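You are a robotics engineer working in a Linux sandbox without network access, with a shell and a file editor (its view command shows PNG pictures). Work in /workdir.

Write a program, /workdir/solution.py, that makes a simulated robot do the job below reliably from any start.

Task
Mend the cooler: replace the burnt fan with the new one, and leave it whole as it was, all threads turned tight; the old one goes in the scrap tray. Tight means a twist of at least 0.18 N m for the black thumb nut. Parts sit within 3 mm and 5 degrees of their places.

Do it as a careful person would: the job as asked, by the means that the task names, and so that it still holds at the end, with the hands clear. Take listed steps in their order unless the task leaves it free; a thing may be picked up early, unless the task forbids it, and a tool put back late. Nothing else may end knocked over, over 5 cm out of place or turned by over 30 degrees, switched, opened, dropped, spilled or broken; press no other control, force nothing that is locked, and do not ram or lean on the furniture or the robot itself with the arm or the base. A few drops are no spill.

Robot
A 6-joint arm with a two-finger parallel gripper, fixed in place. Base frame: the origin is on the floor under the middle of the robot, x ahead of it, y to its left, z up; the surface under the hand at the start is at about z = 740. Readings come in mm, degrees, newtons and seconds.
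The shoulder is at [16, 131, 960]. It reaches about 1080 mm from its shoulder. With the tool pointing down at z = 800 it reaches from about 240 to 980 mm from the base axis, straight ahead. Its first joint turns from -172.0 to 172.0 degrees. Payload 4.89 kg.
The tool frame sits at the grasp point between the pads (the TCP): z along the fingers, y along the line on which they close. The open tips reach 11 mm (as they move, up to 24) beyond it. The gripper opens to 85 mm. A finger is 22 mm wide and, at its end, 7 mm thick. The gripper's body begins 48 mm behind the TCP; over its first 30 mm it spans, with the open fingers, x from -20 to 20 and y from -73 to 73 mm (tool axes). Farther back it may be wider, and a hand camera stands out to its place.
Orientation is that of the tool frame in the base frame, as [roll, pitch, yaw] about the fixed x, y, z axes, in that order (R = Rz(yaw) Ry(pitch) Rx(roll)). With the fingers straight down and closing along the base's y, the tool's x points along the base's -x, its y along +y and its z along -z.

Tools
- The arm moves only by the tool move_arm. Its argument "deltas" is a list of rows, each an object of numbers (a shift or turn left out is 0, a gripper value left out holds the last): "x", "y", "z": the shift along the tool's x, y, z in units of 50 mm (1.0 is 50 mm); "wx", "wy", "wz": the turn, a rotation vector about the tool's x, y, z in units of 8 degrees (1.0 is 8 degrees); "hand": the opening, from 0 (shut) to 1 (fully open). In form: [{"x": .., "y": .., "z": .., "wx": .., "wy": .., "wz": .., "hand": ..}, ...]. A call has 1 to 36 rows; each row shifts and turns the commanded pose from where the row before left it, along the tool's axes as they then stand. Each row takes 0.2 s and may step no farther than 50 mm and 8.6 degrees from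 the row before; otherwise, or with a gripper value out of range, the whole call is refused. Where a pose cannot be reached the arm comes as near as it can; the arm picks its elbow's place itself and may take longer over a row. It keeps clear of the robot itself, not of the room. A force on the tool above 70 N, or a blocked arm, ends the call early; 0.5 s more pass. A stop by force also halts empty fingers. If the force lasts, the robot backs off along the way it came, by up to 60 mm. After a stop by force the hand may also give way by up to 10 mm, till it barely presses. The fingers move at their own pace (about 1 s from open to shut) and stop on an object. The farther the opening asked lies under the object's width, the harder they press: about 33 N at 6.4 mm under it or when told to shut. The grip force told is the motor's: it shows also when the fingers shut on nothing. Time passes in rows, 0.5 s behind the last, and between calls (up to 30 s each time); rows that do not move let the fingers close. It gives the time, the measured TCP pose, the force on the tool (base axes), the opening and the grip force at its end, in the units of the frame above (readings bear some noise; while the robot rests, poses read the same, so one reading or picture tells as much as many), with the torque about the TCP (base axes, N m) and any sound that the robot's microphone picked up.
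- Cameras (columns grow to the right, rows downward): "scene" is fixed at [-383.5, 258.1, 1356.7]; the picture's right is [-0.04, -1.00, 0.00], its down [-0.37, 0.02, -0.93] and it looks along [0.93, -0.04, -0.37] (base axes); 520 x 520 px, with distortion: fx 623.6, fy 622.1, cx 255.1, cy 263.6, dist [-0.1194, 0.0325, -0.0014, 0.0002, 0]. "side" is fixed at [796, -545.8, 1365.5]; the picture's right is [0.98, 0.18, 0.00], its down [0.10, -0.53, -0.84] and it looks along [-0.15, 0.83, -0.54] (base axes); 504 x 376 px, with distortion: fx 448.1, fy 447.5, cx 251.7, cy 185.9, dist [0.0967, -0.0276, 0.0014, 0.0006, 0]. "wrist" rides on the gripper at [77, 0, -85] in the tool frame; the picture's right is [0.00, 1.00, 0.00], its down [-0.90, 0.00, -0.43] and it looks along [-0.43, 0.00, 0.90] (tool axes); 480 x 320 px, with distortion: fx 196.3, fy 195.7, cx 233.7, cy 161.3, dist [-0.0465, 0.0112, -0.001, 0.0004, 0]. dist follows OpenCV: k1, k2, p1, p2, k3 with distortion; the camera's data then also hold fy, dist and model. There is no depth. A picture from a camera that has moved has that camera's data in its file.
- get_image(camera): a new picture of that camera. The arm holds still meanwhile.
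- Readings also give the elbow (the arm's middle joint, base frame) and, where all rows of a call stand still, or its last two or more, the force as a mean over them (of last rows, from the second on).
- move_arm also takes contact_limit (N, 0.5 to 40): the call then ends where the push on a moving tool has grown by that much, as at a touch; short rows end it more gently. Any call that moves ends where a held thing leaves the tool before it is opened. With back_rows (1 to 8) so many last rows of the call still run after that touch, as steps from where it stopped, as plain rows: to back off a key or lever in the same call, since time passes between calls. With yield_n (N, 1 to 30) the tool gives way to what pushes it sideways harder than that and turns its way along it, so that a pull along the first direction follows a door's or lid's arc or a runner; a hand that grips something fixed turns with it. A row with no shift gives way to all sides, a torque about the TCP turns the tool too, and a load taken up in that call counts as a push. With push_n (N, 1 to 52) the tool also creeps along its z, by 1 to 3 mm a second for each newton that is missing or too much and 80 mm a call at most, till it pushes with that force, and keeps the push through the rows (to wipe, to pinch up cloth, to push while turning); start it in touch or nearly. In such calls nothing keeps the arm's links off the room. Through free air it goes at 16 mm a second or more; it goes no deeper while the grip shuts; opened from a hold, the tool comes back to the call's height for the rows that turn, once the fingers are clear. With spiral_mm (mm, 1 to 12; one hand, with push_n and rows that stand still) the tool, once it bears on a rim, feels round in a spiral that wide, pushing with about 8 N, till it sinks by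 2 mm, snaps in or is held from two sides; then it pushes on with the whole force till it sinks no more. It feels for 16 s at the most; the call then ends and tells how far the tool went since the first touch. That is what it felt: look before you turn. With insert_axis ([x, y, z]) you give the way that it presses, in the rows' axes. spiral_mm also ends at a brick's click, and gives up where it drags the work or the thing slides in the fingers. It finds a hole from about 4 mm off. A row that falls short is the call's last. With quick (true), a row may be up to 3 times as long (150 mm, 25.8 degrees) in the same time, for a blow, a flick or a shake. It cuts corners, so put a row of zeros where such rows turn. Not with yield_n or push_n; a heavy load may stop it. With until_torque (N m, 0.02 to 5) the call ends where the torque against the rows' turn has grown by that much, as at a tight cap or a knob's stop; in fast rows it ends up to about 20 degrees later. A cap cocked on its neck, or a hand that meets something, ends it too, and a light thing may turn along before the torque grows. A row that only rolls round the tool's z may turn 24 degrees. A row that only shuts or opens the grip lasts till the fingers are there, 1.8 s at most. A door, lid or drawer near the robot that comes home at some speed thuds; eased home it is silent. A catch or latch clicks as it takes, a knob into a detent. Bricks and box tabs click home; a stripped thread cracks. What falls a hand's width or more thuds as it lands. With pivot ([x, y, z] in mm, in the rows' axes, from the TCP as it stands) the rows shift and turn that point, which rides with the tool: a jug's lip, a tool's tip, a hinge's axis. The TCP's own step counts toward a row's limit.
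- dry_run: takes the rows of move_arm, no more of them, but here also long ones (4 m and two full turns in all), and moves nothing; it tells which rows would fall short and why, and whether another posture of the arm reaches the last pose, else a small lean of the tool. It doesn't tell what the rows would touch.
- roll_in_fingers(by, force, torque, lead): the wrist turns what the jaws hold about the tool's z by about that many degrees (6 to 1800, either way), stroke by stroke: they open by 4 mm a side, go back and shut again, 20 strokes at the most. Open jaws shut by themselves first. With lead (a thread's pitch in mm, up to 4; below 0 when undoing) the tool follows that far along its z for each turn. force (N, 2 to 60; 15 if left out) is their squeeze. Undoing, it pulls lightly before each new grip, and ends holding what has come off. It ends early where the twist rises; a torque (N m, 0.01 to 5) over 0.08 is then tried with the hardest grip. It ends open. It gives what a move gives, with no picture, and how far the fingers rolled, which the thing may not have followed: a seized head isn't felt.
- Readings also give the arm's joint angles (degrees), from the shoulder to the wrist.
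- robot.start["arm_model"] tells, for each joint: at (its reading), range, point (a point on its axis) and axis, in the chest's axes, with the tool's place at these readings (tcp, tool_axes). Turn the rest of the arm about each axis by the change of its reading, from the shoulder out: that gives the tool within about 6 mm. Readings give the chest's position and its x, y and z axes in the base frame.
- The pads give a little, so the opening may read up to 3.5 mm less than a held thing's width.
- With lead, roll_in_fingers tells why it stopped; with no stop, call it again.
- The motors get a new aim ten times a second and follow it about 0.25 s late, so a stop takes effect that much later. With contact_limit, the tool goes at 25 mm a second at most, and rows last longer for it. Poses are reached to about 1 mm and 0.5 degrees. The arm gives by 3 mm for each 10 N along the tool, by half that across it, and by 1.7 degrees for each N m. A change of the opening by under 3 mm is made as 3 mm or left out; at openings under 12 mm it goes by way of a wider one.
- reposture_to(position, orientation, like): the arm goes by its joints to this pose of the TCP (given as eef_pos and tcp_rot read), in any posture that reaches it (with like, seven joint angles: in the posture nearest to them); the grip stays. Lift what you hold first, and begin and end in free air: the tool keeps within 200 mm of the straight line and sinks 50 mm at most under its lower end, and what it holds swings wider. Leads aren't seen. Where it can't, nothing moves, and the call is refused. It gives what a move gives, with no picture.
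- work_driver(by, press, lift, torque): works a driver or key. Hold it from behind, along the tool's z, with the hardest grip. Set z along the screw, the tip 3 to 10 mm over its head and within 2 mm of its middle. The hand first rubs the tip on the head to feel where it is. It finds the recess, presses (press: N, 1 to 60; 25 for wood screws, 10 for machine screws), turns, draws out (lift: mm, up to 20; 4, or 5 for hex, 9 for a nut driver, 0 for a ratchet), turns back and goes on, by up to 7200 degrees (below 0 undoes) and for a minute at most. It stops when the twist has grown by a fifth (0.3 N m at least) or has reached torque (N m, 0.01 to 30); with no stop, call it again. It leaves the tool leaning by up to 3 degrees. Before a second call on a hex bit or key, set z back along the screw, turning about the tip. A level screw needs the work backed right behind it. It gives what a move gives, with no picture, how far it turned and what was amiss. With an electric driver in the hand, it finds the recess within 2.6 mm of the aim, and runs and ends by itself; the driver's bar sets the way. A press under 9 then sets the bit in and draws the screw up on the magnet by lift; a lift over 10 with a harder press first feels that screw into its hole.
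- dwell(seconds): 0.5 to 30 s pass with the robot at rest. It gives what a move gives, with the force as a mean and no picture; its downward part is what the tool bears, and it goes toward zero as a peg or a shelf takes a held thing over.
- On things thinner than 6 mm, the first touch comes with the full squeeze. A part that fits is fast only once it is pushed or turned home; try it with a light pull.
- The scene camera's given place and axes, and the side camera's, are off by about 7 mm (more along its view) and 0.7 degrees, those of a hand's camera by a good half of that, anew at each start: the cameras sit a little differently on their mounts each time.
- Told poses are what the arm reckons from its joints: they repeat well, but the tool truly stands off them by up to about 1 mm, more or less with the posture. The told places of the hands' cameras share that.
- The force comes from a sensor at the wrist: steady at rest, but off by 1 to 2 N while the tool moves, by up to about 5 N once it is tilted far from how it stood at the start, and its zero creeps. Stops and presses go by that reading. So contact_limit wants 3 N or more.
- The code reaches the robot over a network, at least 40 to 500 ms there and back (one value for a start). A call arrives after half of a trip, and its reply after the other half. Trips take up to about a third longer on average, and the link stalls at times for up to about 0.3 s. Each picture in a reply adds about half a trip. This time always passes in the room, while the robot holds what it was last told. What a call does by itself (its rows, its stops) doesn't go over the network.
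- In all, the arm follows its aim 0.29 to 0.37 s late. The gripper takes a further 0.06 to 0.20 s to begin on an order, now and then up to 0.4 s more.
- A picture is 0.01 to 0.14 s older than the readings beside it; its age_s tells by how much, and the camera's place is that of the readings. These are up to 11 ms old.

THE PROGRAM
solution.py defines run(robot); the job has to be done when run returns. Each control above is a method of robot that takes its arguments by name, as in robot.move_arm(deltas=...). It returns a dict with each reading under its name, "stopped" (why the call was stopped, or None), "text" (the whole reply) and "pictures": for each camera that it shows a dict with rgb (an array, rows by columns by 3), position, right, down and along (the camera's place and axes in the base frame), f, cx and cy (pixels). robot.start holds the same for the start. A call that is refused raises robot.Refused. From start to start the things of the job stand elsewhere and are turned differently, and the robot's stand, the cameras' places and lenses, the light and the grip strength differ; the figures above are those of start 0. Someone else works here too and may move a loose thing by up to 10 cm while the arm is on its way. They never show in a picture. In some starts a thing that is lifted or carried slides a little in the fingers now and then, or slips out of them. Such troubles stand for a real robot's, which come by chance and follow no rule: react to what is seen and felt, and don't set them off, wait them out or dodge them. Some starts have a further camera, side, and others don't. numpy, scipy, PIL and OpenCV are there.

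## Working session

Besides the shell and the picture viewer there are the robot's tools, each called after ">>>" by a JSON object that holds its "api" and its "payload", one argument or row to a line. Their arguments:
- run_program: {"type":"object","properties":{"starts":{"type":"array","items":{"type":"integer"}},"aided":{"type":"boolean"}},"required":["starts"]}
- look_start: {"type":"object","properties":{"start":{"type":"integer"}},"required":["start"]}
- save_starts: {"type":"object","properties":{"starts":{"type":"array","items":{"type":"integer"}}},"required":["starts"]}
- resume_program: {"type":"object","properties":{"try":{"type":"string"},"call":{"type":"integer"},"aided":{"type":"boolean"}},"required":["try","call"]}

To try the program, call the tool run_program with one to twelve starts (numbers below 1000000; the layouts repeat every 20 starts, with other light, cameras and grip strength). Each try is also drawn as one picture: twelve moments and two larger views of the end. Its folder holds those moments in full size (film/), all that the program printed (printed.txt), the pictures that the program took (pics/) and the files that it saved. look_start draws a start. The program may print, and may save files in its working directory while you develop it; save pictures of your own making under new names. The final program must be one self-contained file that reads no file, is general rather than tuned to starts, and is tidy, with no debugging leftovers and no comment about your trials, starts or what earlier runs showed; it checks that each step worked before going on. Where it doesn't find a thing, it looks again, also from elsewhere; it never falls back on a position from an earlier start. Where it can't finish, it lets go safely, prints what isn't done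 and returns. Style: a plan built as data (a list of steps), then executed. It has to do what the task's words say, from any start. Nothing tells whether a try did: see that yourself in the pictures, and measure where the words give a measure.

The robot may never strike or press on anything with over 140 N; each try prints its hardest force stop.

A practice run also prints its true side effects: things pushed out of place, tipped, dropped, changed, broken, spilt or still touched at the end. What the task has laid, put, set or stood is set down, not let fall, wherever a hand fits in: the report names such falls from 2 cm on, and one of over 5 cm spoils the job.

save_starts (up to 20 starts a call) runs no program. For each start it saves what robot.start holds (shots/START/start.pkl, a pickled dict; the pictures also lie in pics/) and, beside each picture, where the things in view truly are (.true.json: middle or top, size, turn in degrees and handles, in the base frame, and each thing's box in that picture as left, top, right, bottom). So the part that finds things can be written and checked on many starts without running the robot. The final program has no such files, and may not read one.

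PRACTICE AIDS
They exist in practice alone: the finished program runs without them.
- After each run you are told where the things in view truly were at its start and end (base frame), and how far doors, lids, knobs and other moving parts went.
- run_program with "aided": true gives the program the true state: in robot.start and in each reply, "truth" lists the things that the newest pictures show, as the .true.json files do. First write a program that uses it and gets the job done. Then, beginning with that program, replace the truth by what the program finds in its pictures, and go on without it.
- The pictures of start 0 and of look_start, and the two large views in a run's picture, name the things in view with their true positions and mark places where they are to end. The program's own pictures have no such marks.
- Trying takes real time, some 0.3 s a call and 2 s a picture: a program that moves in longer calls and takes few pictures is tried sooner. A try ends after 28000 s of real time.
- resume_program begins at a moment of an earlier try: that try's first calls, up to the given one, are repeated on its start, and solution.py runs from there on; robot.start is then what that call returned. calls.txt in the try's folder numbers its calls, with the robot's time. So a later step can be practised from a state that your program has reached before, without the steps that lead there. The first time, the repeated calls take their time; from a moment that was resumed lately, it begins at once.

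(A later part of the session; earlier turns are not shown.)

View /workdir/v/scenes.png

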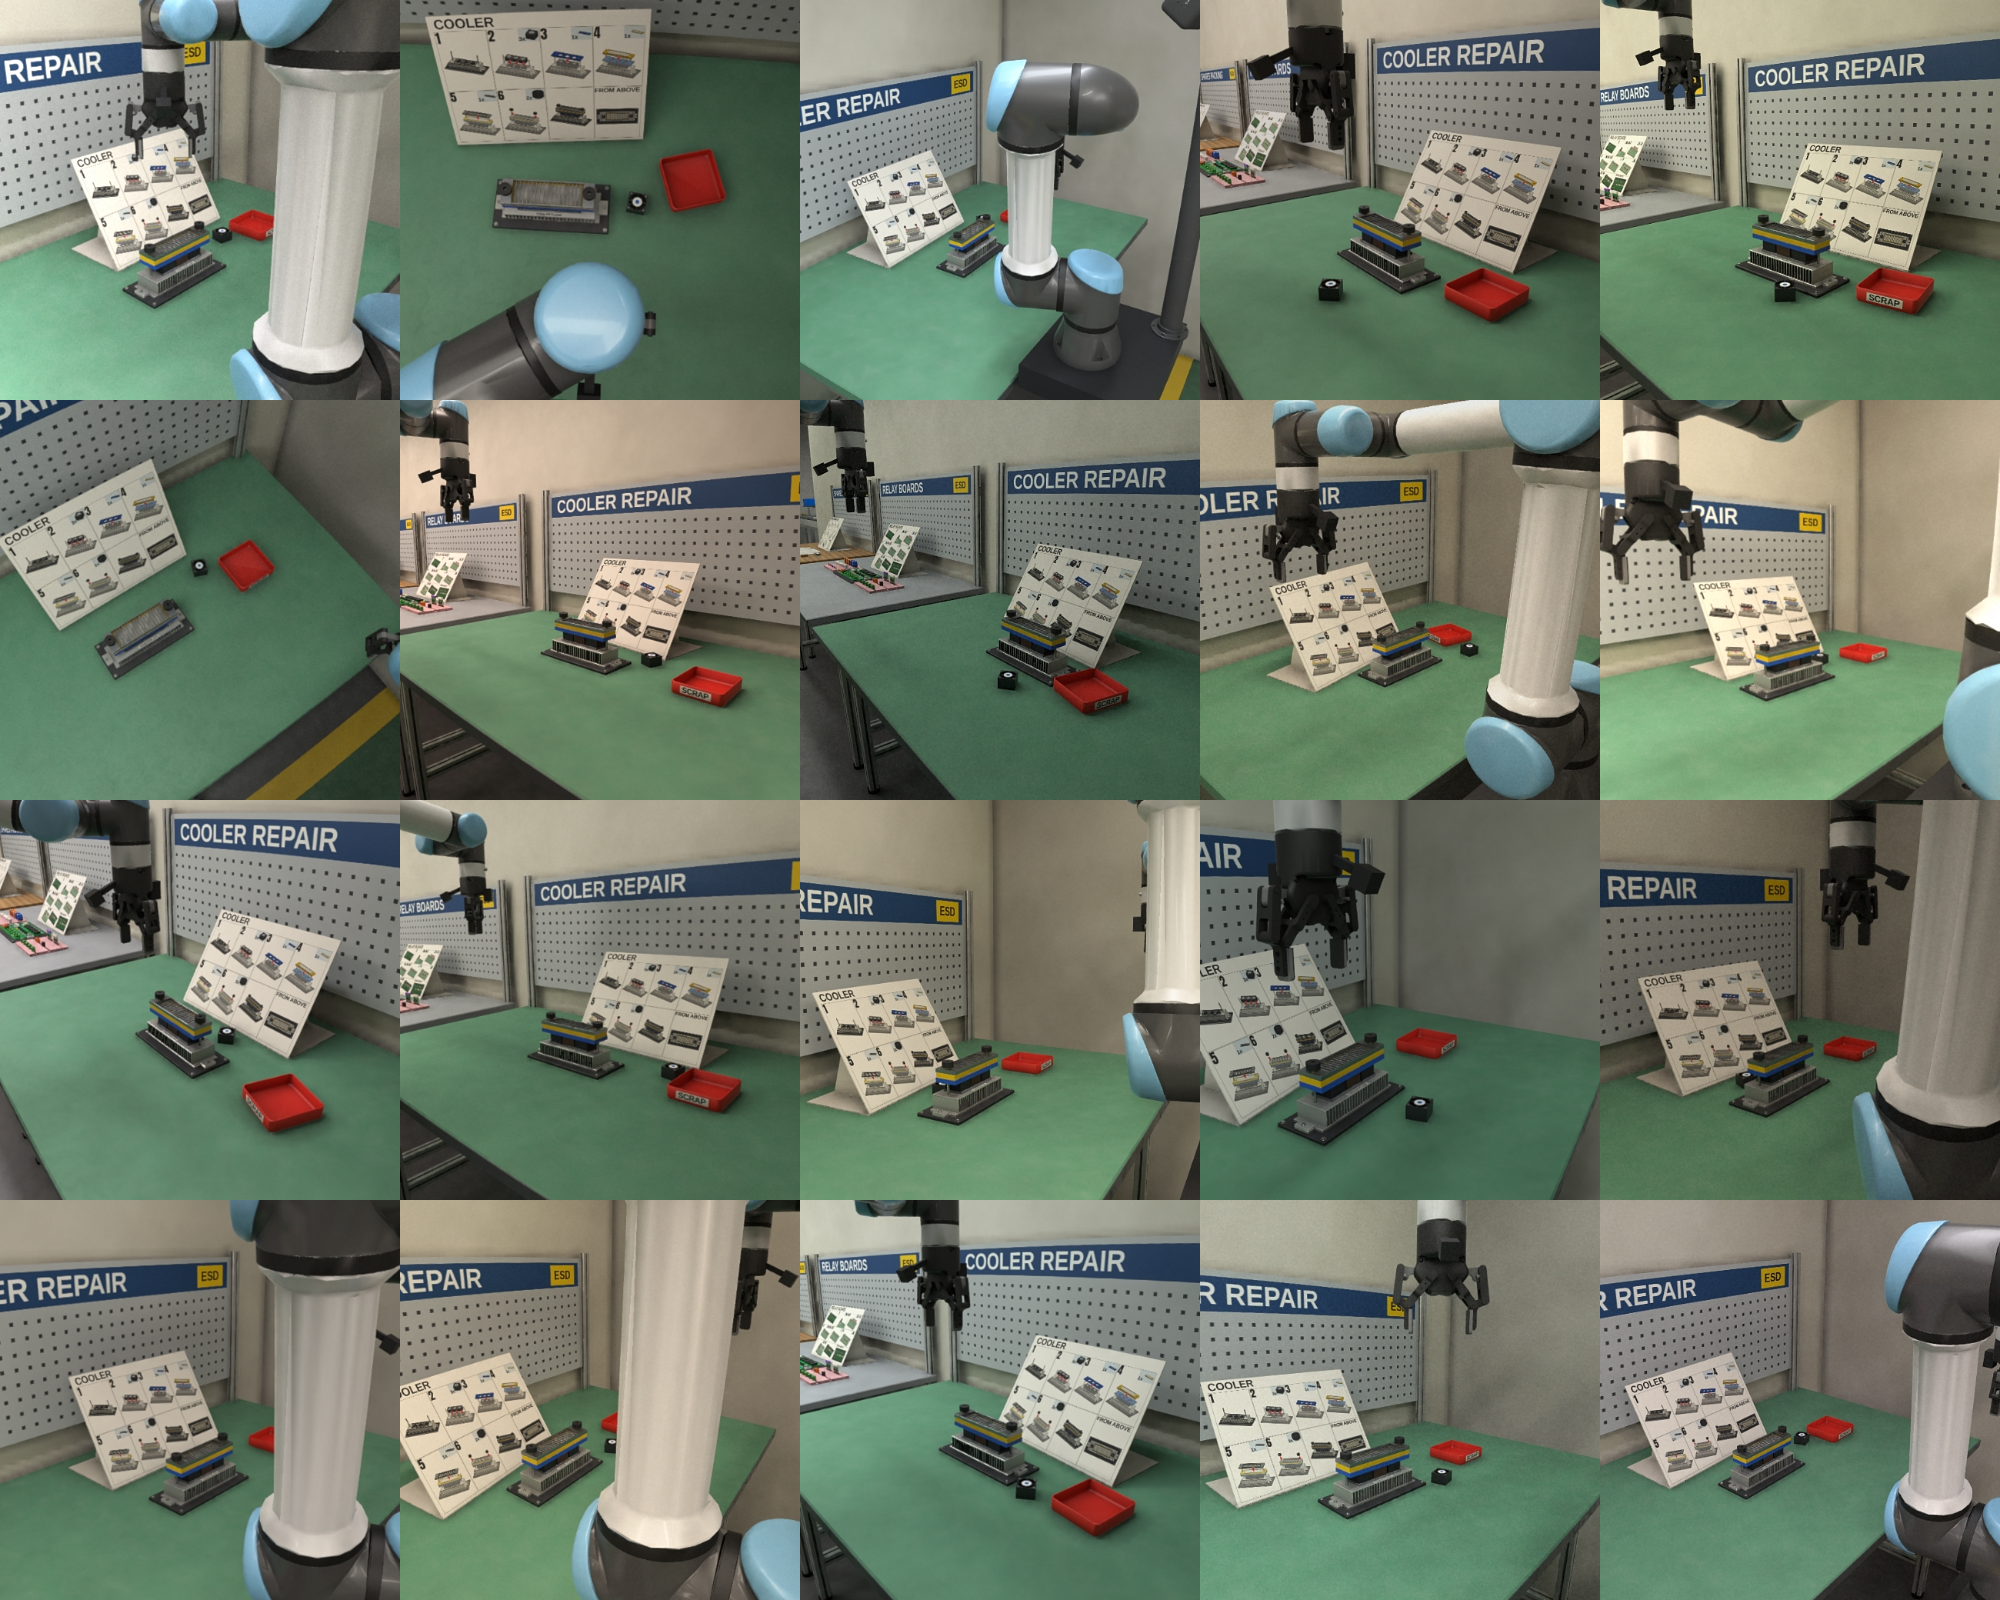

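View /workdir/v/wrists.png

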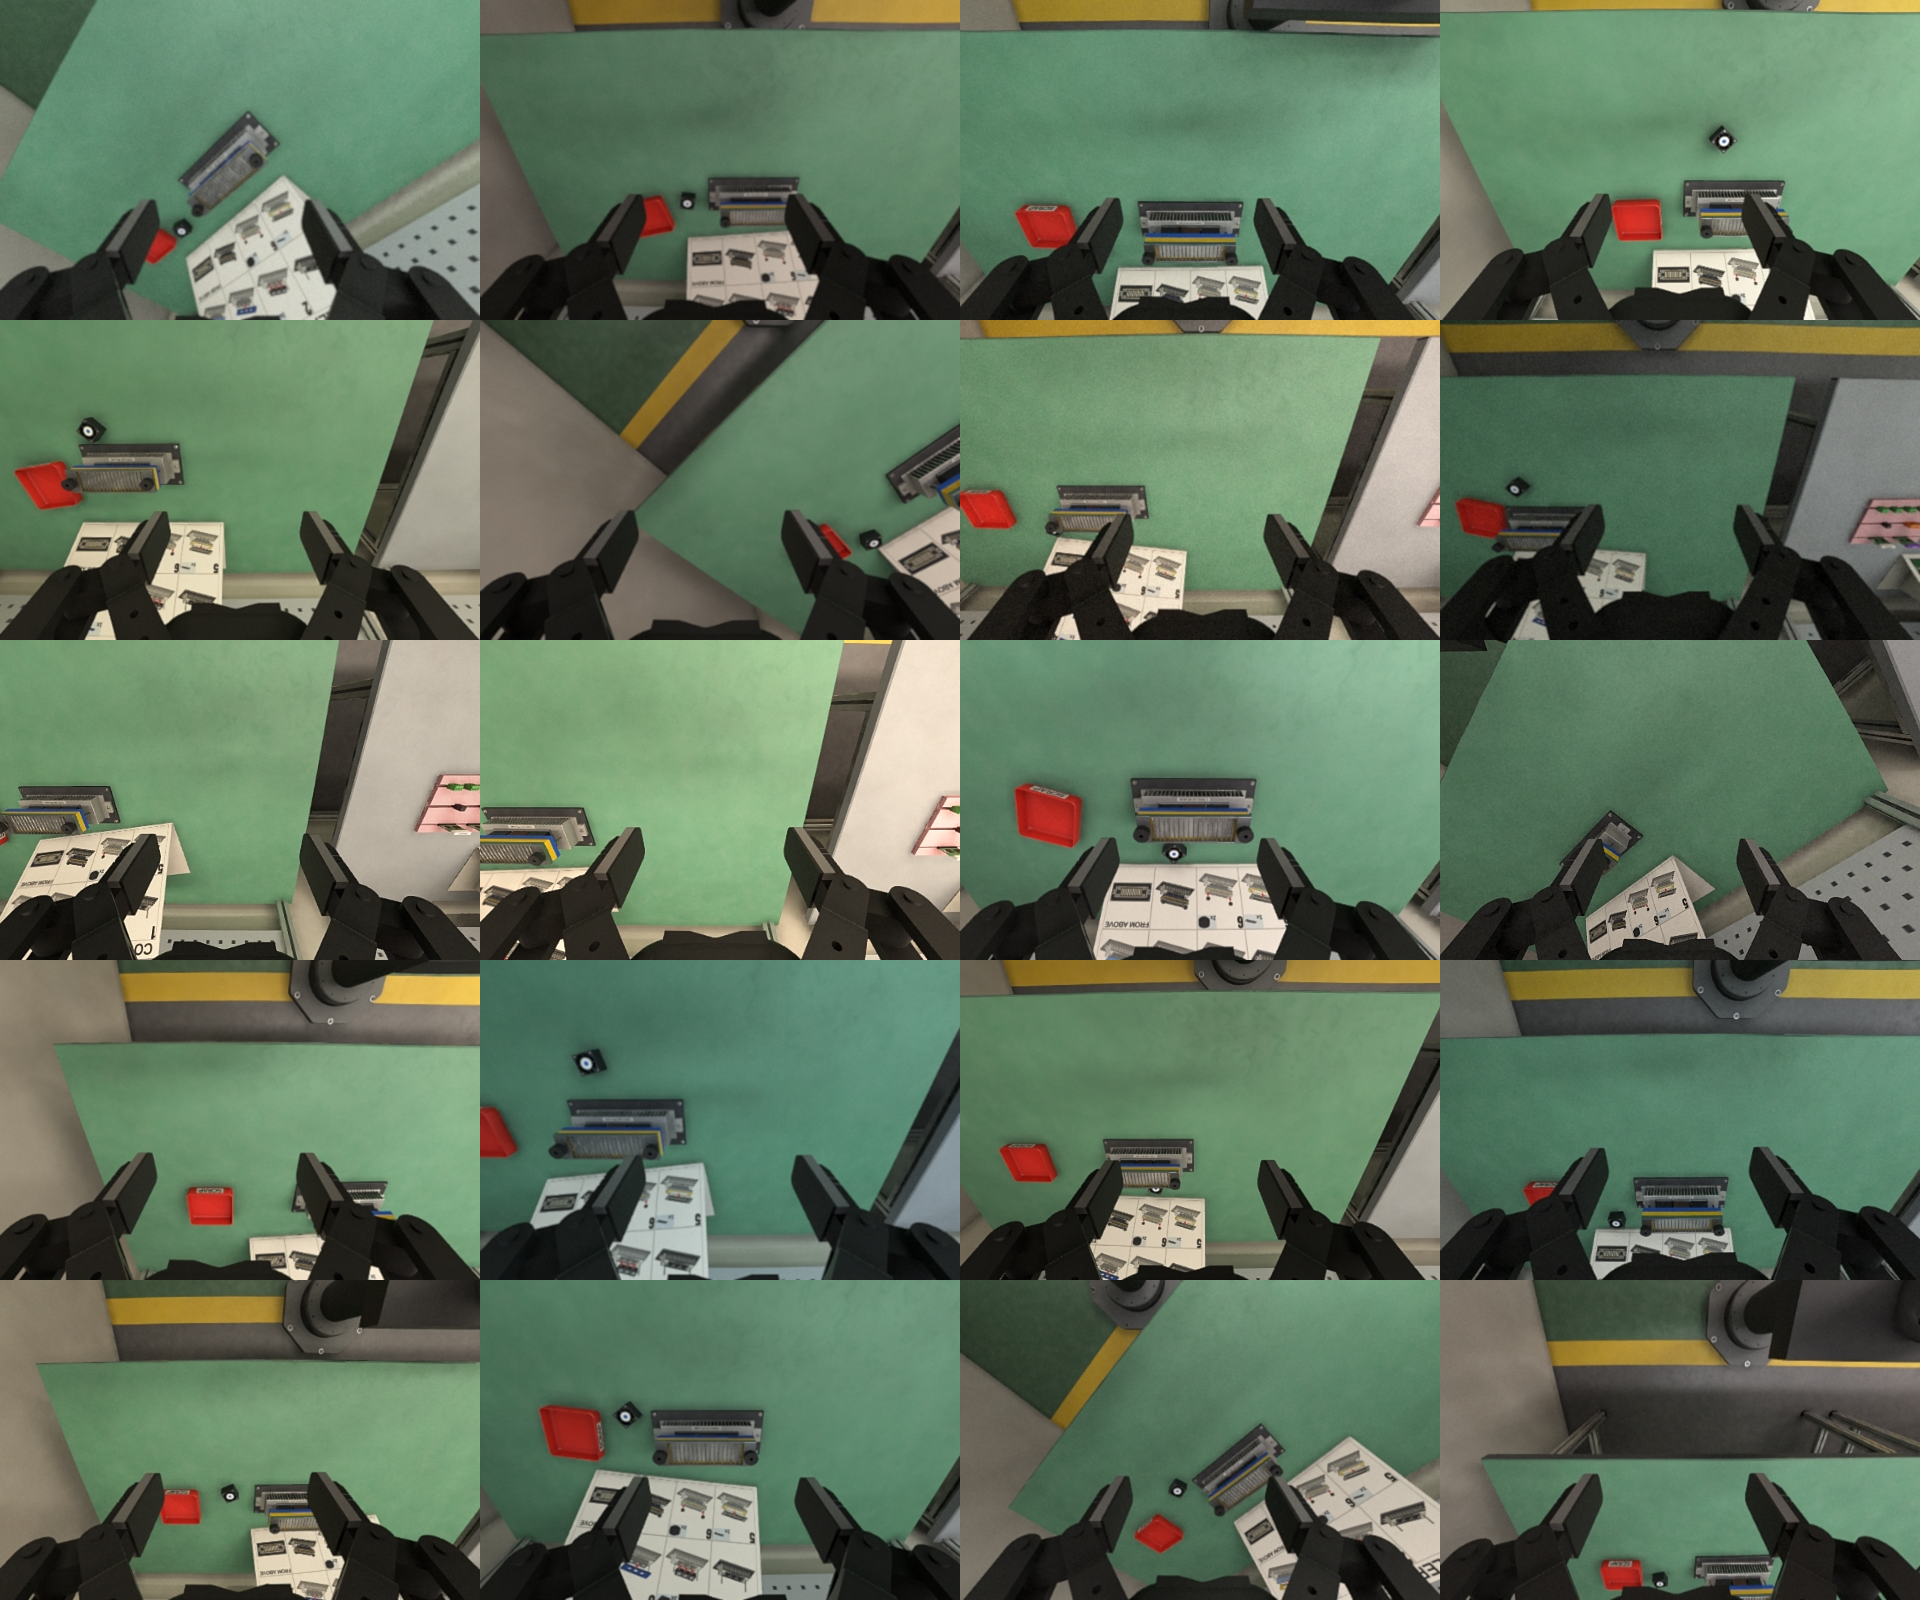

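View /workdir/v/side0.png

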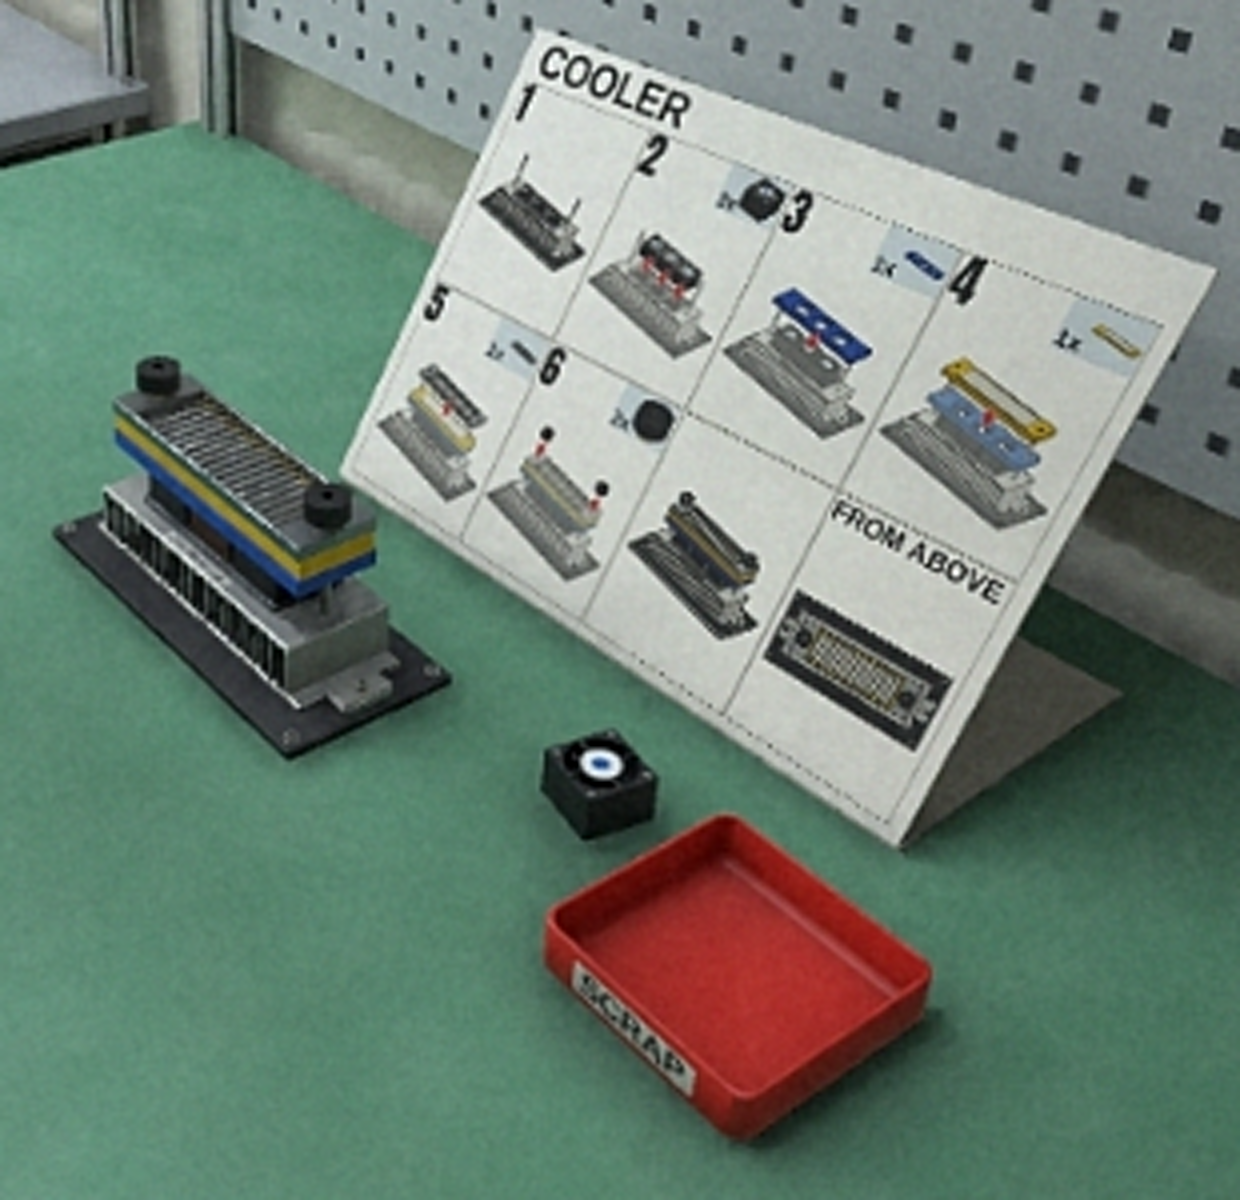

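```bash
cd /workdir; mkdir -p dev; cat > dev/base.py <<'EOF'
import numpy as np, cv2, pickle, os, time
from scipy.spatial.transform import Rotation as Rot

def down(yaw):
    """tool pointing down, tool x along base direction yaw (deg)"""
    c,s=np.cos(np.radians(yaw)),np.sin(np.radians(yaw))
    return np.array([[c,s,0],[s,-c,0],[0,0,-1.]])

class Arm:
    def __init__(s,robot):
        s.r=robot; s.take(robot.start); s.n=0
    def take(s,rep):
        s.last=rep
        s.p=np.array(rep['eef_pos'],float); s.R=Rot.from_euler('xyz',rep['tcp_rot'],degrees=True).as_matrix()
        return rep
    def log(s,tag):
        r=s.last
        print(tag,'t',r['t'],'p',r['eef_pos'],'rot',r['tcp_rot'],'F',r['contact_force'],'T',r['wrist_torque'],'w',r['gripper_width'],'ff',r['finger_force'],'j7',r['joint angles'][-1],'stop',r['stopped'],'pics',list(r.get('pictures',{})))
    def rows(s,p,R,step=40,turn=8,hand=None,p0=None,R0=None):
        p0=s.p if p0 is None else p0; R0=s.R if R0 is None else R0
        p=np.array(p,float)
        rv=Rot.from_matrix(R0.T@R).as_rotvec(degrees=True)
        n=max(1,int(np.ceil(np.linalg.norm(p-p0)/step)),int(np.ceil(np.linalg.norm(rv)/turn)))
        out=[];Rc=R0
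        for i in range(n):
            d=Rc.T@(p-p0)/n/50; w=rv/n/8
            row=dict(x=d[0],y=d[1],z=d[2],wx=w[0],wy=w[1],wz=w[2])
            row={k:float(v) for k,v in row.items()}
            if hand is not None: row['hand']=hand
            out.append(row); Rc=Rc@Rot.from_rotvec(rv/n,degrees=True).as_matrix()
        return out
    def go(s,p,R=None,step=40,hand=None,tag='go',**kw):
        R=s.R if R is None else R
        rows=s.rows(p,R,step,hand=hand)
        for i in range(0,len(rows),36):
            s.take(s.r.move_arm(deltas=rows[i:i+36],**kw))
        s.log(tag+str(np.round(p,1)))
        return s.last
    def hand(s,w):
        s.take(s.r.move_arm(deltas=[dict(hand=w/85)])); s.log('hand %s'%w); return s.last
    def pic(s,name,cam='wrist'):
        rep=s.take(s.r.get_image(camera=cam))
        pickle.dump({k:v for k,v in rep.items()},open(f'{name}.pkl','wb'))
        return rep['pictures'][cam]
EOF
cat > dev/e1.py <<'EOF'
def run(robot):
    print(os.getcwd(), os.path.exists('/workdir/dev/base.py'))
    a=Arm(robot)
    print(robot.start['truth'])
    c=np.array([630,-150,0.])
    a.go(c+[0,0,1000],down(180)); print(a.last['text']); print(a.last.keys())
    a.pic('a0'); print(a.last['text'])
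    a.go(c+[30,0,900],down(180)); a.pic('a1')
    a.go(c+[0,0,900],down(90)); a.pic('a2')
    a.go(c+[0,82,885],down(90)); a.pic('a3')
    a.go(c+[0,-82,885],down(90)); a.pic('a4')
    a.go(c+[0,0,900],down(180))
    R=Rot.from_euler('y',-30,degrees=True).as_matrix()@down(180)
    a.go(c+[110,0,930],R); a.pic('a5')
    a.go(c+[-100,0,900],R);
    a.go(c+[-100,0,790],R); a.pic('a6')
    a.go(c+[-100,0,900],down(180));
    a.go([644,-332,900],down(180));
    a.go([644,-332,800],down(180)); a.pic('a7')
    a.go([644,-332,900],down(180));
    for w in (60,40,20,0,85):
        a.hand(w); a.pic('h%d'%w); a.pic('s%d'%w,'side')
EOF
cat dev/base.py dev/e1.py > solution.py
```

```text
(no output)
```

>>> {"api": "run_program", "payload": {
  "starts": [10],
  "aided": true
}}

```text
start 10: the program crashed; ended at 2 s after 2 calls; force stops 0; side effects: none; picture: runs/002_start10/film.png
truly, at the start (base frame, mm): fan middle [630.0, -106.0, 800.0], turned -90.0 degrees; fan middle [746.0, -192.0, 754.0], turned 38.0 degrees; fan middle [630.0, -194.0, 800.0], turned -90.0 degrees; blue fan frame middle [630.0, -150.0, 819.0], turned -90.0 degrees; yellow filter cassette middle [630.0, -150.0, 830.0], turned -90.0 degrees; fan grille middle [630.0, -150.0, 840.0], turned -90.0 degrees; black thumb nut middle [630.0, -68.0, 853.0], turned -90.0 degrees; black thumb nut middle [630.0, -232.0, 853.0], turned -90.0 degrees; burnt fan middle [630.0, -150.0, 800.0], turned -90.0 degrees; scrap tray top [658.0, -457.0, 744.0], turned -107.0 degrees; leaflet middle [895.0, -140.0, 873.0], turned -90.0 degrees; scrap tray middle [658.0, -457.0, 755.0], turned -107.0 degrees
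truly, at the end (base frame, mm): fan middle [630.0, -106.0, 800.0], turned -90.0 degrees; fan middle [746.0, -192.0, 754.0], turned 38.0 degrees; fan middle [630.0, -194.0, 800.0], turned -90.0 degrees; blue fan frame middle [630.0, -150.0, 819.0], turned -90.0 degrees; yellow filter cassette middle [630.0, -150.0, 830.0], turned -90.0 degrees; fan grille middle [630.0, -150.0, 840.0], turned -90.0 degrees; black thumb nut middle [630.0, -68.0, 853.0], turned -90.0 degrees; black thumb nut middle [630.0, -232.0, 853.0], turned -90.0 degrees; burnt fan middle [630.0, -150.0, 800.0], turned -90.0 degrees; scrap tray top [658.0, -457.0, 744.0], turned -107.0 degrees; leaflet middle [895.0, -140.0, 873.0], turned -90.0 degrees; scrap tray middle [658.0, -457.0, 755.0], turned -107.0 degrees
30.0], 'size': [184.0, 48.0, 12.0], 'yaw': -90.0, 'tilt': 0, 'foot_top_z': [824.0, 836.0]}, {'name': 'fan grille', 'centre': [630.0, -150.0, 840.0], 'size': [184.0, 52.0, 9.0], 'yaw': -90.0, 'tilt': 0, 'foot_top_z': [836.0, 845.0]}, {'name': 'black thumb nut', 'centre': [630.0, -68.0, 853.0], 'size': [26.0, 26.0, 17.0], 'yaw': -90.0, 'tilt': 0, 'foot_top_z': [845.0, 862.0]}, {'name': 'black thumb nut', 'centre': [630.0, -232.0, 853.0], 'size': [26.0, 26.0, 17.0], 'yaw': -90.0, 'tilt': 0, 'foot_top_z': [845.0, 862.0]}, {'name': 'burnt fan', 'centre': [630.0, -150.0, 800.0], 'size': [40.0, 40.0, 28.0], 'yaw': -90.0, 'tilt': 0, 'foot_top_z': [786.0, 814.0]}, {'name': 'scrap tray', 'top': [658.0, -457.0, 744.0], 'size': [114.0, 114.0], 'yaw': -107.0}, {'name': 'leaflet', 'centre': [895.0, -140.0, 873.0], 'size': [420.0, 193.0, 265.0], 'yaw': -90.0, 'tilt': 0, 'foot_top_z': [740.0, 1005.0]}, {'name': 'scrap tray', 'centre': [658.0, -457.0, 755.0], 'size': [120.0, 120.0, 30.0], 'yaw': -107.0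, 'tilt': 0, 'foot_top_z': [740.0, 770.0]}]
go[ 630. -150. 1000.] t 1.4 p [629.7, -149.7, 999.8] rot [-180.0, -0.2, -180.0] F [-0.2, -0.2, -0.3] T [0.02, -0.05, 0.02] w 85.3 ff 0.1 j7 -27.8 stop None pics []
t: 1.4
eef_pos: [629.7, -149.7, 999.8]
tcp_rot: [-180.0, -0.2, -180.0]
contact_force: [-0.2, -0.2, -0.3]
wrist_torque: [0.02, -0.05, 0.02]
gripper_width: 85.3
finger_force: 0.1
joint angles: [-27.8, 14.3, 0.0, 95.1, 109.1, 90.1, -27.8]
elbow: [156.1, -43.0, 1371.9]
joints allow a turn about the tool's z of: [200.0, -140.0]
chest position: [0.1, 0.1, 960.0]
chest axes: [[1.0, 0.0, 0.0], [0.0, 1.0, 0.0], [0.0, 0.0, 1.0]]
dict_keys(['stopped', 'text', 't', 'eef_pos', 'tcp_rot', 'contact_force', 'wrist_torque', 'gripper_width', 'finger_force', 'joint angles', 'elbow', "joints allow a turn about the tool's z of", 'chest position', 'chest axes', 'truth', 'pictures'])
Traceback (most recent call last):
  File "solution.py", line 51, in run
    a.pic('a0'); print(a.last['text'])
    ~~~~~^^^^^^
  File "solution.py", line 42, in pic
    rep=s.take(s.r.get_image(camera=cam))
  File "solution.py", line 14, in take
    s.p=np.array(rep['eef_pos'],float); s.R=Rot.from_euler('xyz',rep['tcp_rot'],degrees=True).as_matrix()
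                 ~~~^^^^^^^^^^^
KeyError: 'eef_pos'
```

```bash
cd /workdir; python3 - <<'EOF'
s=open('dev/base.py').read()
s=s.replace("""        rep=s.take(s.r.get_image(camera=cam))
        pickle.dump({k:v for k,v in rep.items()},open(f'{name}.pkl','wb'))
""","""        rep=s.r.get_image(camera=cam)
        if s.n==0: print({k:v for k,v in rep.items() if k not in('pictures','truth')}); s.n=1
        pickle.dump(dict(rep,p=s.p,R=s.R),open(f'{name}.pkl','wb'))
""")
open('dev/base.py','w').write(s)
s=open('dev/e1.py').read()
s=s.replace("    print(robot.start['truth'])\n","").replace("; print(a.last['text']); print(a.last.keys())","").replace("; print(a.last['text'])","")
open('dev/e1.py','w').write(s)
EOF
cat dev/base.py dev/e1.py > solution.py; head -3 runs/002_start10/printed.txt | cut -c1-200; ls runs/002_start10
```

```text
/workdir/runs/002_start10 True
[{'name': 'fan', 'centre': [630.0, -106.0, 800.0], 'size': [40.0, 40.0, 28.0], 'yaw': -90.0, 'tilt': 0, 'foot_top_z': [786.0, 814.0]}, {'name': 'fan', 'centre': [746.0, -192.0, 754.0], 'size': [40.0, 
go[ 630. -150. 1000.] t 1.4 p [629.7, -149.7, 999.8] rot [-180.0, -0.2, -180.0] F [-0.2, -0.2, -0.3] T [0.02, -0.05, 0.02] w 85.3 ff 0.1 j7 -27.8 stop None pics []
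calls.txt
film
film.png
pics
printed.txt
solution.py
```

>>> {"api": "run_program", "payload": {
  "starts": [10],
  "aided": true
}}

```text
start 10: the program ran to its end; ended at 34 s after 36 calls; force stops 0; side effects: none; picture: runs/003_start10/film.png
truly, at the start (base frame, mm): fan middle [630.0, -106.0, 800.0], turned -90.0 degrees; fan middle [746.0, -192.0, 754.0], turned 38.0 degrees; fan middle [630.0, -194.0, 800.0], turned -90.0 degrees; blue fan frame middle [630.0, -150.0, 819.0], turned -90.0 degrees; yellow filter cassette middle [630.0, -150.0, 830.0], turned -90.0 degrees; fan grille middle [630.0, -150.0, 840.0], turned -90.0 degrees; black thumb nut middle [630.0, -68.0, 853.0], turned -90.0 degrees; black thumb nut middle [630.0, -232.0, 853.0], turned -90.0 degrees; burnt fan middle [630.0, -150.0, 800.0], turned -90.0 degrees; scrap tray top [658.0, -457.0, 744.0], turned -107.0 degrees; leaflet middle [895.0, -140.0, 873.0], turned -90.0 degrees; scrap tray middle [658.0, -457.0, 755.0], turned -107.0 degrees
truly, at the end (base frame, mm): fan middle [630.0, -106.0, 800.0], turned -90.0 degrees; fan middle [746.0, -192.0, 754.0], turned 38.0 degrees; fan middle [630.0, -194.0, 800.0], turned -90.0 degrees; blue fan frame middle [630.0, -150.0, 819.0], turned -90.0 degrees; yellow filter cassette middle [630.0, -150.0, 830.0], turned -90.0 degrees; fan grille middle [630.0, -150.0, 840.0], turned -90.0 degrees; black thumb nut middle [630.0, -68.0, 853.0], turned -90.0 degrees; black thumb nut middle [630.0, -232.0, 853.0], turned -90.0 degrees; burnt fan middle [630.0, -150.0, 800.0], turned -90.0 degrees; scrap tray top [658.0, -457.0, 744.0], turned -107.0 degrees; scrap tray middle [658.0, -457.0, 755.0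], turned -107.0 degrees; leaflet middle [895.0, -140.0, 873.0], turned -90.0 degrees
 []
go[ 630. -150.  900.] t 6.2 p [629.9, -150.6, 900.1] rot [179.7, -0.1, 90.0] F [-0.3, 0.7, 0.8] T [-0.09, -0.06, 0.01] w 85.3 ff 0.0 j7 62.0 stop None pics []
go[630. -68. 885.] t 7.8 p [630.8, -67.9, 885.3] rot [179.7, 0.1, 90.1] F [-0.4, -0.2, 0.0] T [0.05, -0.09, 0.03] w 85.3 ff 0.1 j7 69.6 stop None pics []
go[ 630. -232.  885.] t 9.7 p [628.6, -231.9, 884.2] rot [-180.0, 0.0, 89.7] F [0.4, 0.8, -0.1] T [-0.12, 0.04, 0.01] w 85.3 ff 0.0 j7 55.5 stop None pics []
go[ 630. -150.  900.] t 13.1 p [630.5, -150.0, 900.0] rot [180.0, 0.0, -180.0] F [-0.9, 0.7, 0.8] T [-0.1, -0.19, 0.02] w 85.3 ff 0.0 j7 -27.9 stop None pics []
go[ 740. -150.  930.] t 14.6 p [739.5, -149.2, 930.4] rot [-180.0, 29.3, 179.9] F [-0.3, 0.9, -1.0] T [-0.13, -0.13, -0.12] w 85.3 ff 0.2 j7 -25.0 stop None pics []
go[ 530. -150.  900.] t 17.0 p [530.8, -150.7, 898.0] rot [179.9, 30.4, -180.0] F [0.5, 1.4, -0.9] T [-0.16, -0.01, -0.17] w 85.3 ff 0.1 j7 -39.9 stop None pics []
go[ 530. -150.  790.] t 18.4 p [529.8, -150.4, 789.7] rot [179.9, 30.3, -180.0] F [-1.0, 1.4, -0.6] T [-0.16, -0.19, -0.15] w 85.3 ff 0.1 j7 -40.0 stop None pics []
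go[ 530. -150.  900.] t 20.1 p [531.3, -150.2, 900.0] rot [180.0, -0.1, 179.9] F [-0.4, -0.3, 0.4] T [0.03, -0.07, 0.01] w 85.3 ff 0.1 j7 -33.2 stop None pics []
go[ 644 -332  900] t 22.1 p [643.9, -331.9, 899.3] rot [179.9, -0.1, -179.6] F [0.4, 1.1, -0.1] T [-0.17, 0.04, 0.02] w 85.3 ff 0.1 j7 -41.5 stop None pics []
go[ 644 -332  800] t 23.4 p [644.5, -332.2, 800.6] rot [-179.9, 0.0, 179.9] F [-0.7, 0.7, 0.2] T [-0.1, -0.11, 0.0] w 85.3 ff 0.0 j7 -40.9 stop None pics []
go[ 644 -332  900] t 25.0 p [644.1, -331.5, 900.4] rot [-179.9, 0.1, 179.9] F [-0.3, 0.2, 0.3] T [-0.03, -0.06, 0.0] w 85.3 ff 0.0 j7 -41.0 stop None pics []
hand 60 t 26.5 p [644.1, -331.5, 900.3] rot [-179.9, 0.1, 179.9] F [-0.4, 0.1, 0.3] T [-0.02, -0.08, 0.0] w 60.5 ff 0.1 j7 -40.9 stop None pics []
hand 40 t 28.3 p [644.1, -331.5, 900.3] rot [-179.9, 0.1, 179.9] F [-0.4, 0.1, 0.4] T [-0.03, -0.06, 0.0] w 40.5 ff 0.1 j7 -40.9 stop None pics []
hand 20 t 30.0 p [644.1, -331.5, 900.3] rot [-179.9, 0.1, 179.9] F [-0.3, 0.1, 0.3] T [-0.01, -0.05, 0.0] w 20.5 ff 0.2 j7 -40.9 stop None pics []
hand 0 t 31.7 p [644.1, -331.5, 900.3] rot [-179.9, 0.1, 179.9] F [-0.3, 0.3, 0.5] T [-0.05, -0.06, 0.0] w 0.0 ff 25.3 j7 -40.9 stop None pics []
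hand 85 t 34.0 p [644.1, -331.5, 900.3] rot [-179.9, 0.1, 179.9] F [-0.2, -0.1, 0.4] T [0.01, -0.03, 0.0] w 84.8 ff 0.0 j7 -40.9 stop None pics []
```

```bash
cd /workdir; head -4 runs/003_start10/printed.txt | cut -c1-900; ls runs/003_start10 runs/003_start10/pics | head -40 | tr '\n' ' '; cat > dev/sheet.py <<'EOF'
import sys,cv2,pickle,numpy as np
def load(f):
    if f.endswith('.pkl'):
        d=pickle.load(open(f,'rb')); p=list(d['pictures'].values())[0]; return p['rgb'][:,:,::-1].copy()
    return cv2.imread(f)
def sheet(ims,cols,out,scale=1):
    h=max(i.shape[0] for i in ims); w=max(i.shape[1] for i in ims)
    ims=[np.pad(i,((0,h-i.shape[0]),(0,w-i.shape[1]),(0,0))) for i in ims]
    while len(ims)%cols: ims.append(np.zeros_like(ims[0]))
    S=np.vstack([np.hstack(ims[i:i+cols]) for i in range(0,len(ims),cols)])
    cv2.imwrite(out,cv2.resize(S,None,fx=scale,fy=scale,interpolation=cv2.INTER_CUBIC if scale>1 else cv2.INTER_AREA))
if __name__=='__main__':
    sheet([load(f) for f in sys.argv[4:]],int(sys.argv[2]),sys.argv[1],float(sys.argv[3]))
EOF
cd runs/003_start10; python3 ../../dev/sheet.py ../../v/a.png 2 1.8 a1.pkl a2.pkl a3.pkl a4.pkl a5.pkl a6.pkl
```

```text
/workdir/runs/003_start10 True
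go[ 630. -150. 1000.] t 1.4 p [630.2, -149.9, 999.9] rot [-180.0, -0.2, -180.0] F [-0.2, -0.2, -0.1] T [0.01, -0.06, 0.03] w 85.3 ff 0.1 j7 -27.8 stop None pics []
{'stopped': None, 'text': 'taken', 'taken': ''}
go[ 660. -150.  900.] t 2.9 p [660.0, -149.6, 899.9] rot [-180.0, -0.1, -180.0] F [0.3, -0.2, 0.1] T [0.06, 0.03, 0.03] w 85.3 ff 0.0 j7 -26.5 stop None pics []
runs/003_start10: a0.pkl a1.pkl a2.pkl a3.pkl a4.pkl a5.pkl a6.pkl a7.pkl calls.txt film film.png h0.pkl h20.pkl h40.pkl h60.pkl h85.pkl pics printed.txt s0.pkl s20.pkl s40.pkl s60.pkl s85.pkl solution.py  runs/003_start10/pics: 000_scene.json 000_scene.png 000_side.json 000_side.png 000_wrist.json 000_wrist.png 002_wrist.json 002_wrist.png 004_wrist.json 004_wrist.png 007_wrist.json 007_wrist.png 009_wrist.json 
```

View /workdir/v/a.png

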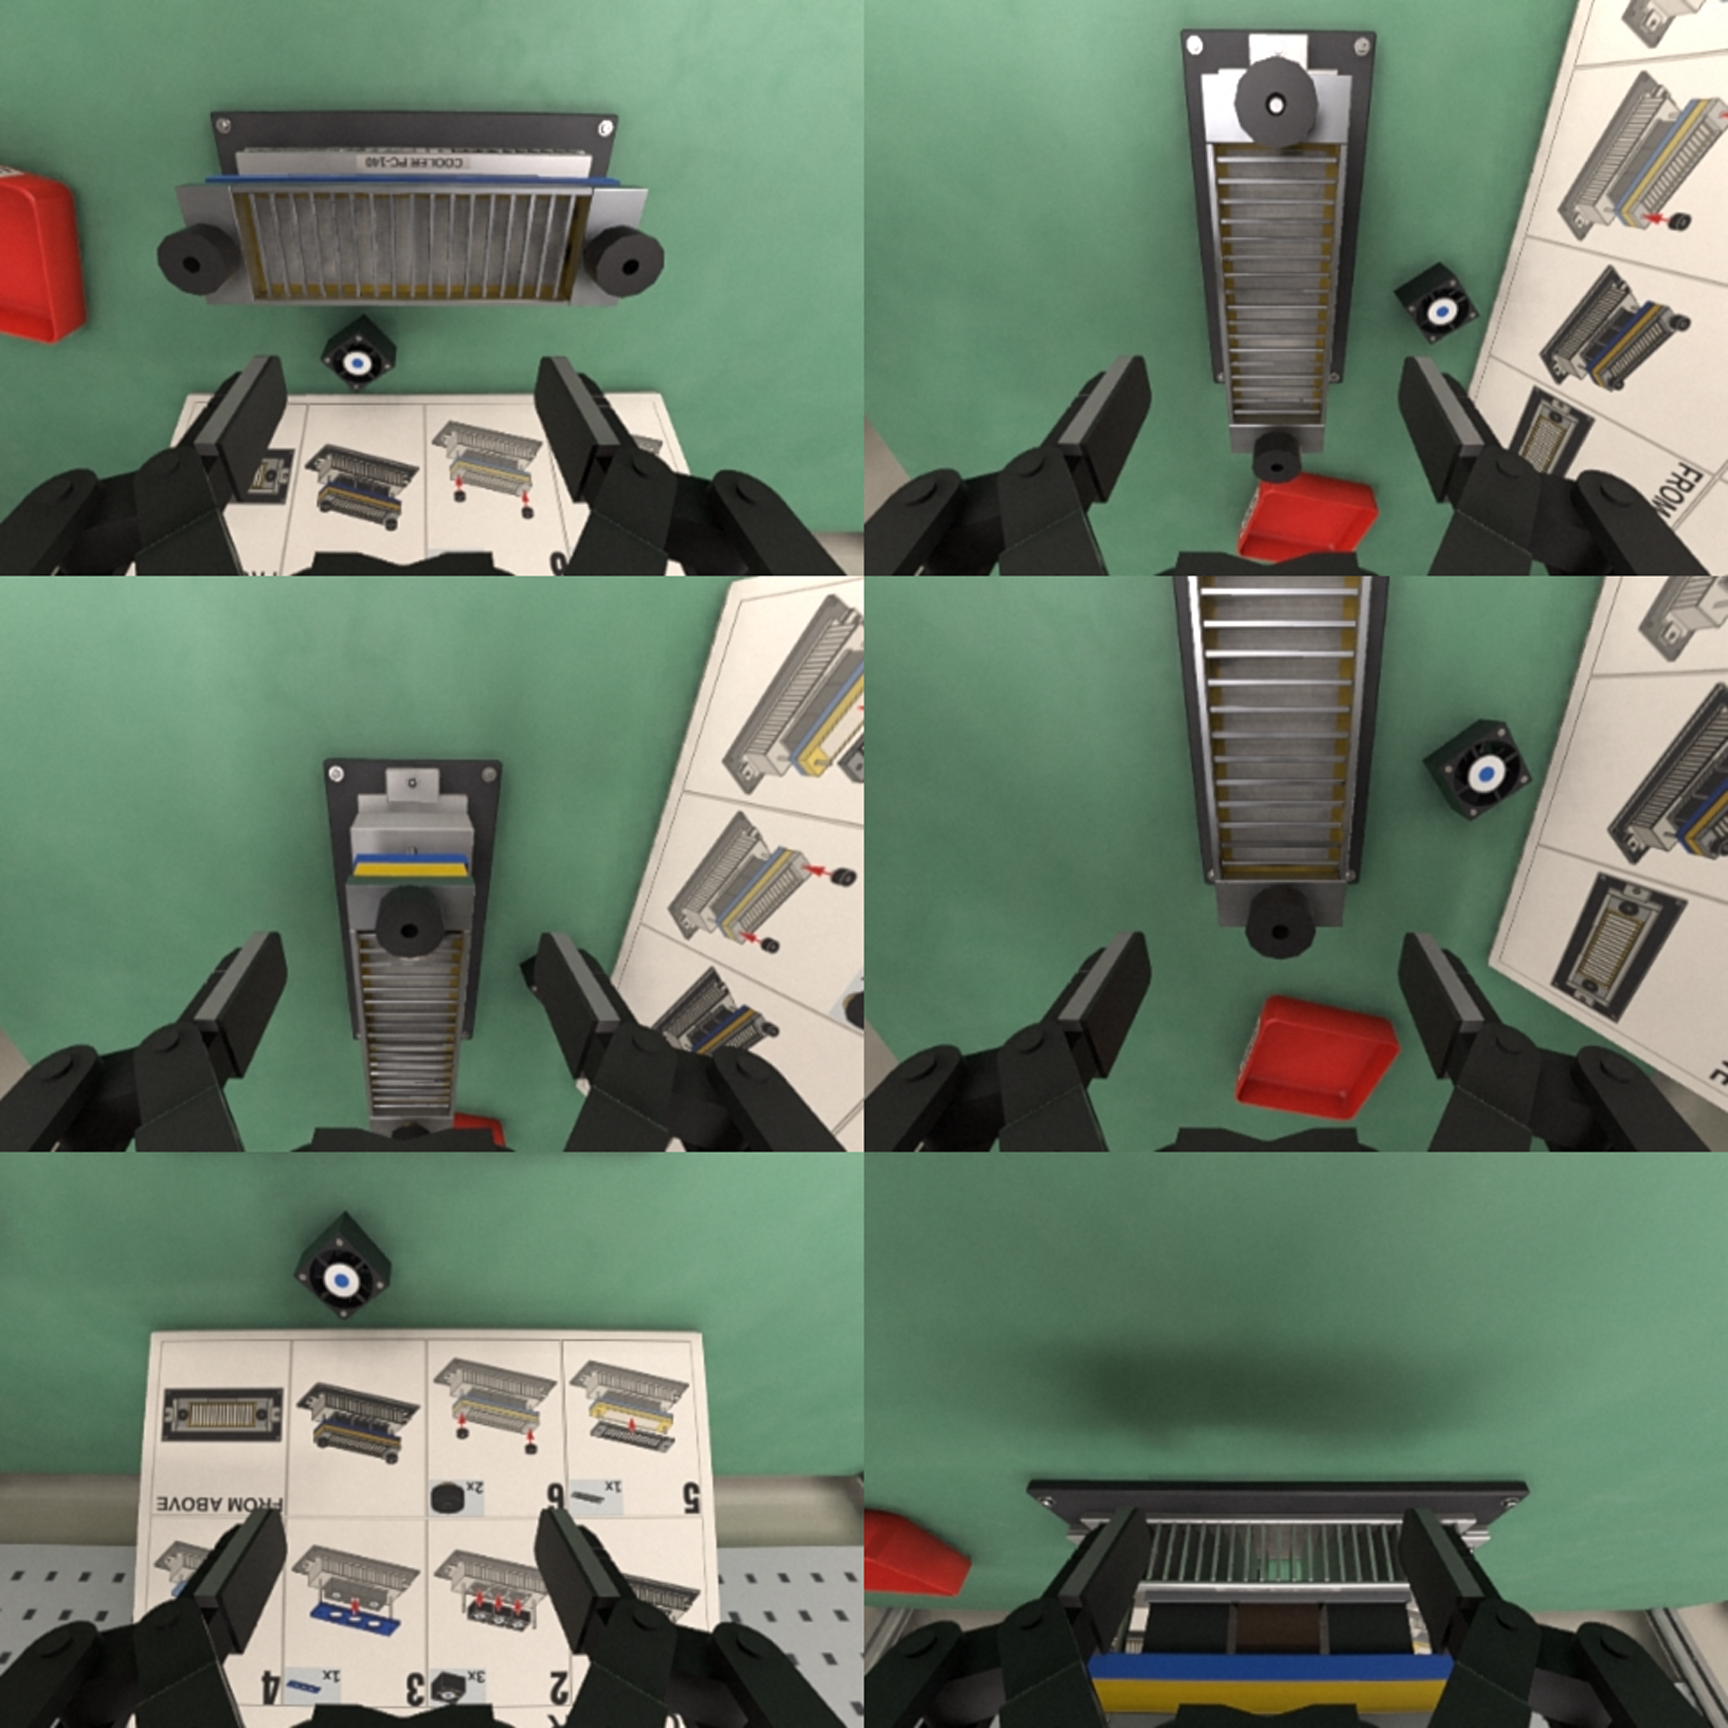

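```bash
cd /workdir; cat > dev/e2.py <<'EOF'
def tr(a,name):
    rep=a.r.get_image(camera='side')
    print('   TRUTH',[(t['name'],t.get('centre'),t.get('yaw'),t.get('tilt')) for t in rep['truth'] if name in t['name']])
def run(robot):
    a=Arm(robot)
    c=np.array([630,-150,0.])
    # commanded pose tracking test
    P,R=a.p.copy(),down(180)
    for tp,tR in [(c+[0,0,950],down(180)),(c+[-150,100,900],down(90)),(c+[-150,-100,900],down(90)),(c+[-150,100,850],down(180)),(c+[-150,0,800],down(180))]:
        rows=a.rows(tp,tR,p0=P,R0=R); a.take(robot.move_arm(deltas=rows)); a.log('cmd'+str(tp)); P,R=tp,tR
        a.take(robot.dwell(seconds=1)); a.log('   dwell')
        a.take(robot.move_arm(deltas=[{}])); a.log('   zero')
    for w in (85,60,52,40,26,0):
        a.hand(w)
        a.go(c+[-150,0,770],down(180))
        a.go(c+[-150,0,740],down(180),step=2,contact_limit=3)
        print(a.last['text'].split('\n')[0][:200])
        a.go(c+[-150,0,780],down(180))
    a.go(c+[-150,0,900],down(180),hand=45/85)
    a.go(c+[0,82,900],down(180))
    a.go(c+[0,82,873],down(180),step=10)
    for by in (-360,-360,-720):
        a.take(robot.roll_in_fingers(by=by,lead=-1.0,force=20)); print(a.last['text']); tr(a,'nut')
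    a.pic('n1')
EOF
cat dev/base.py dev/e2.py > solution.py
```

```text
(no output)
```

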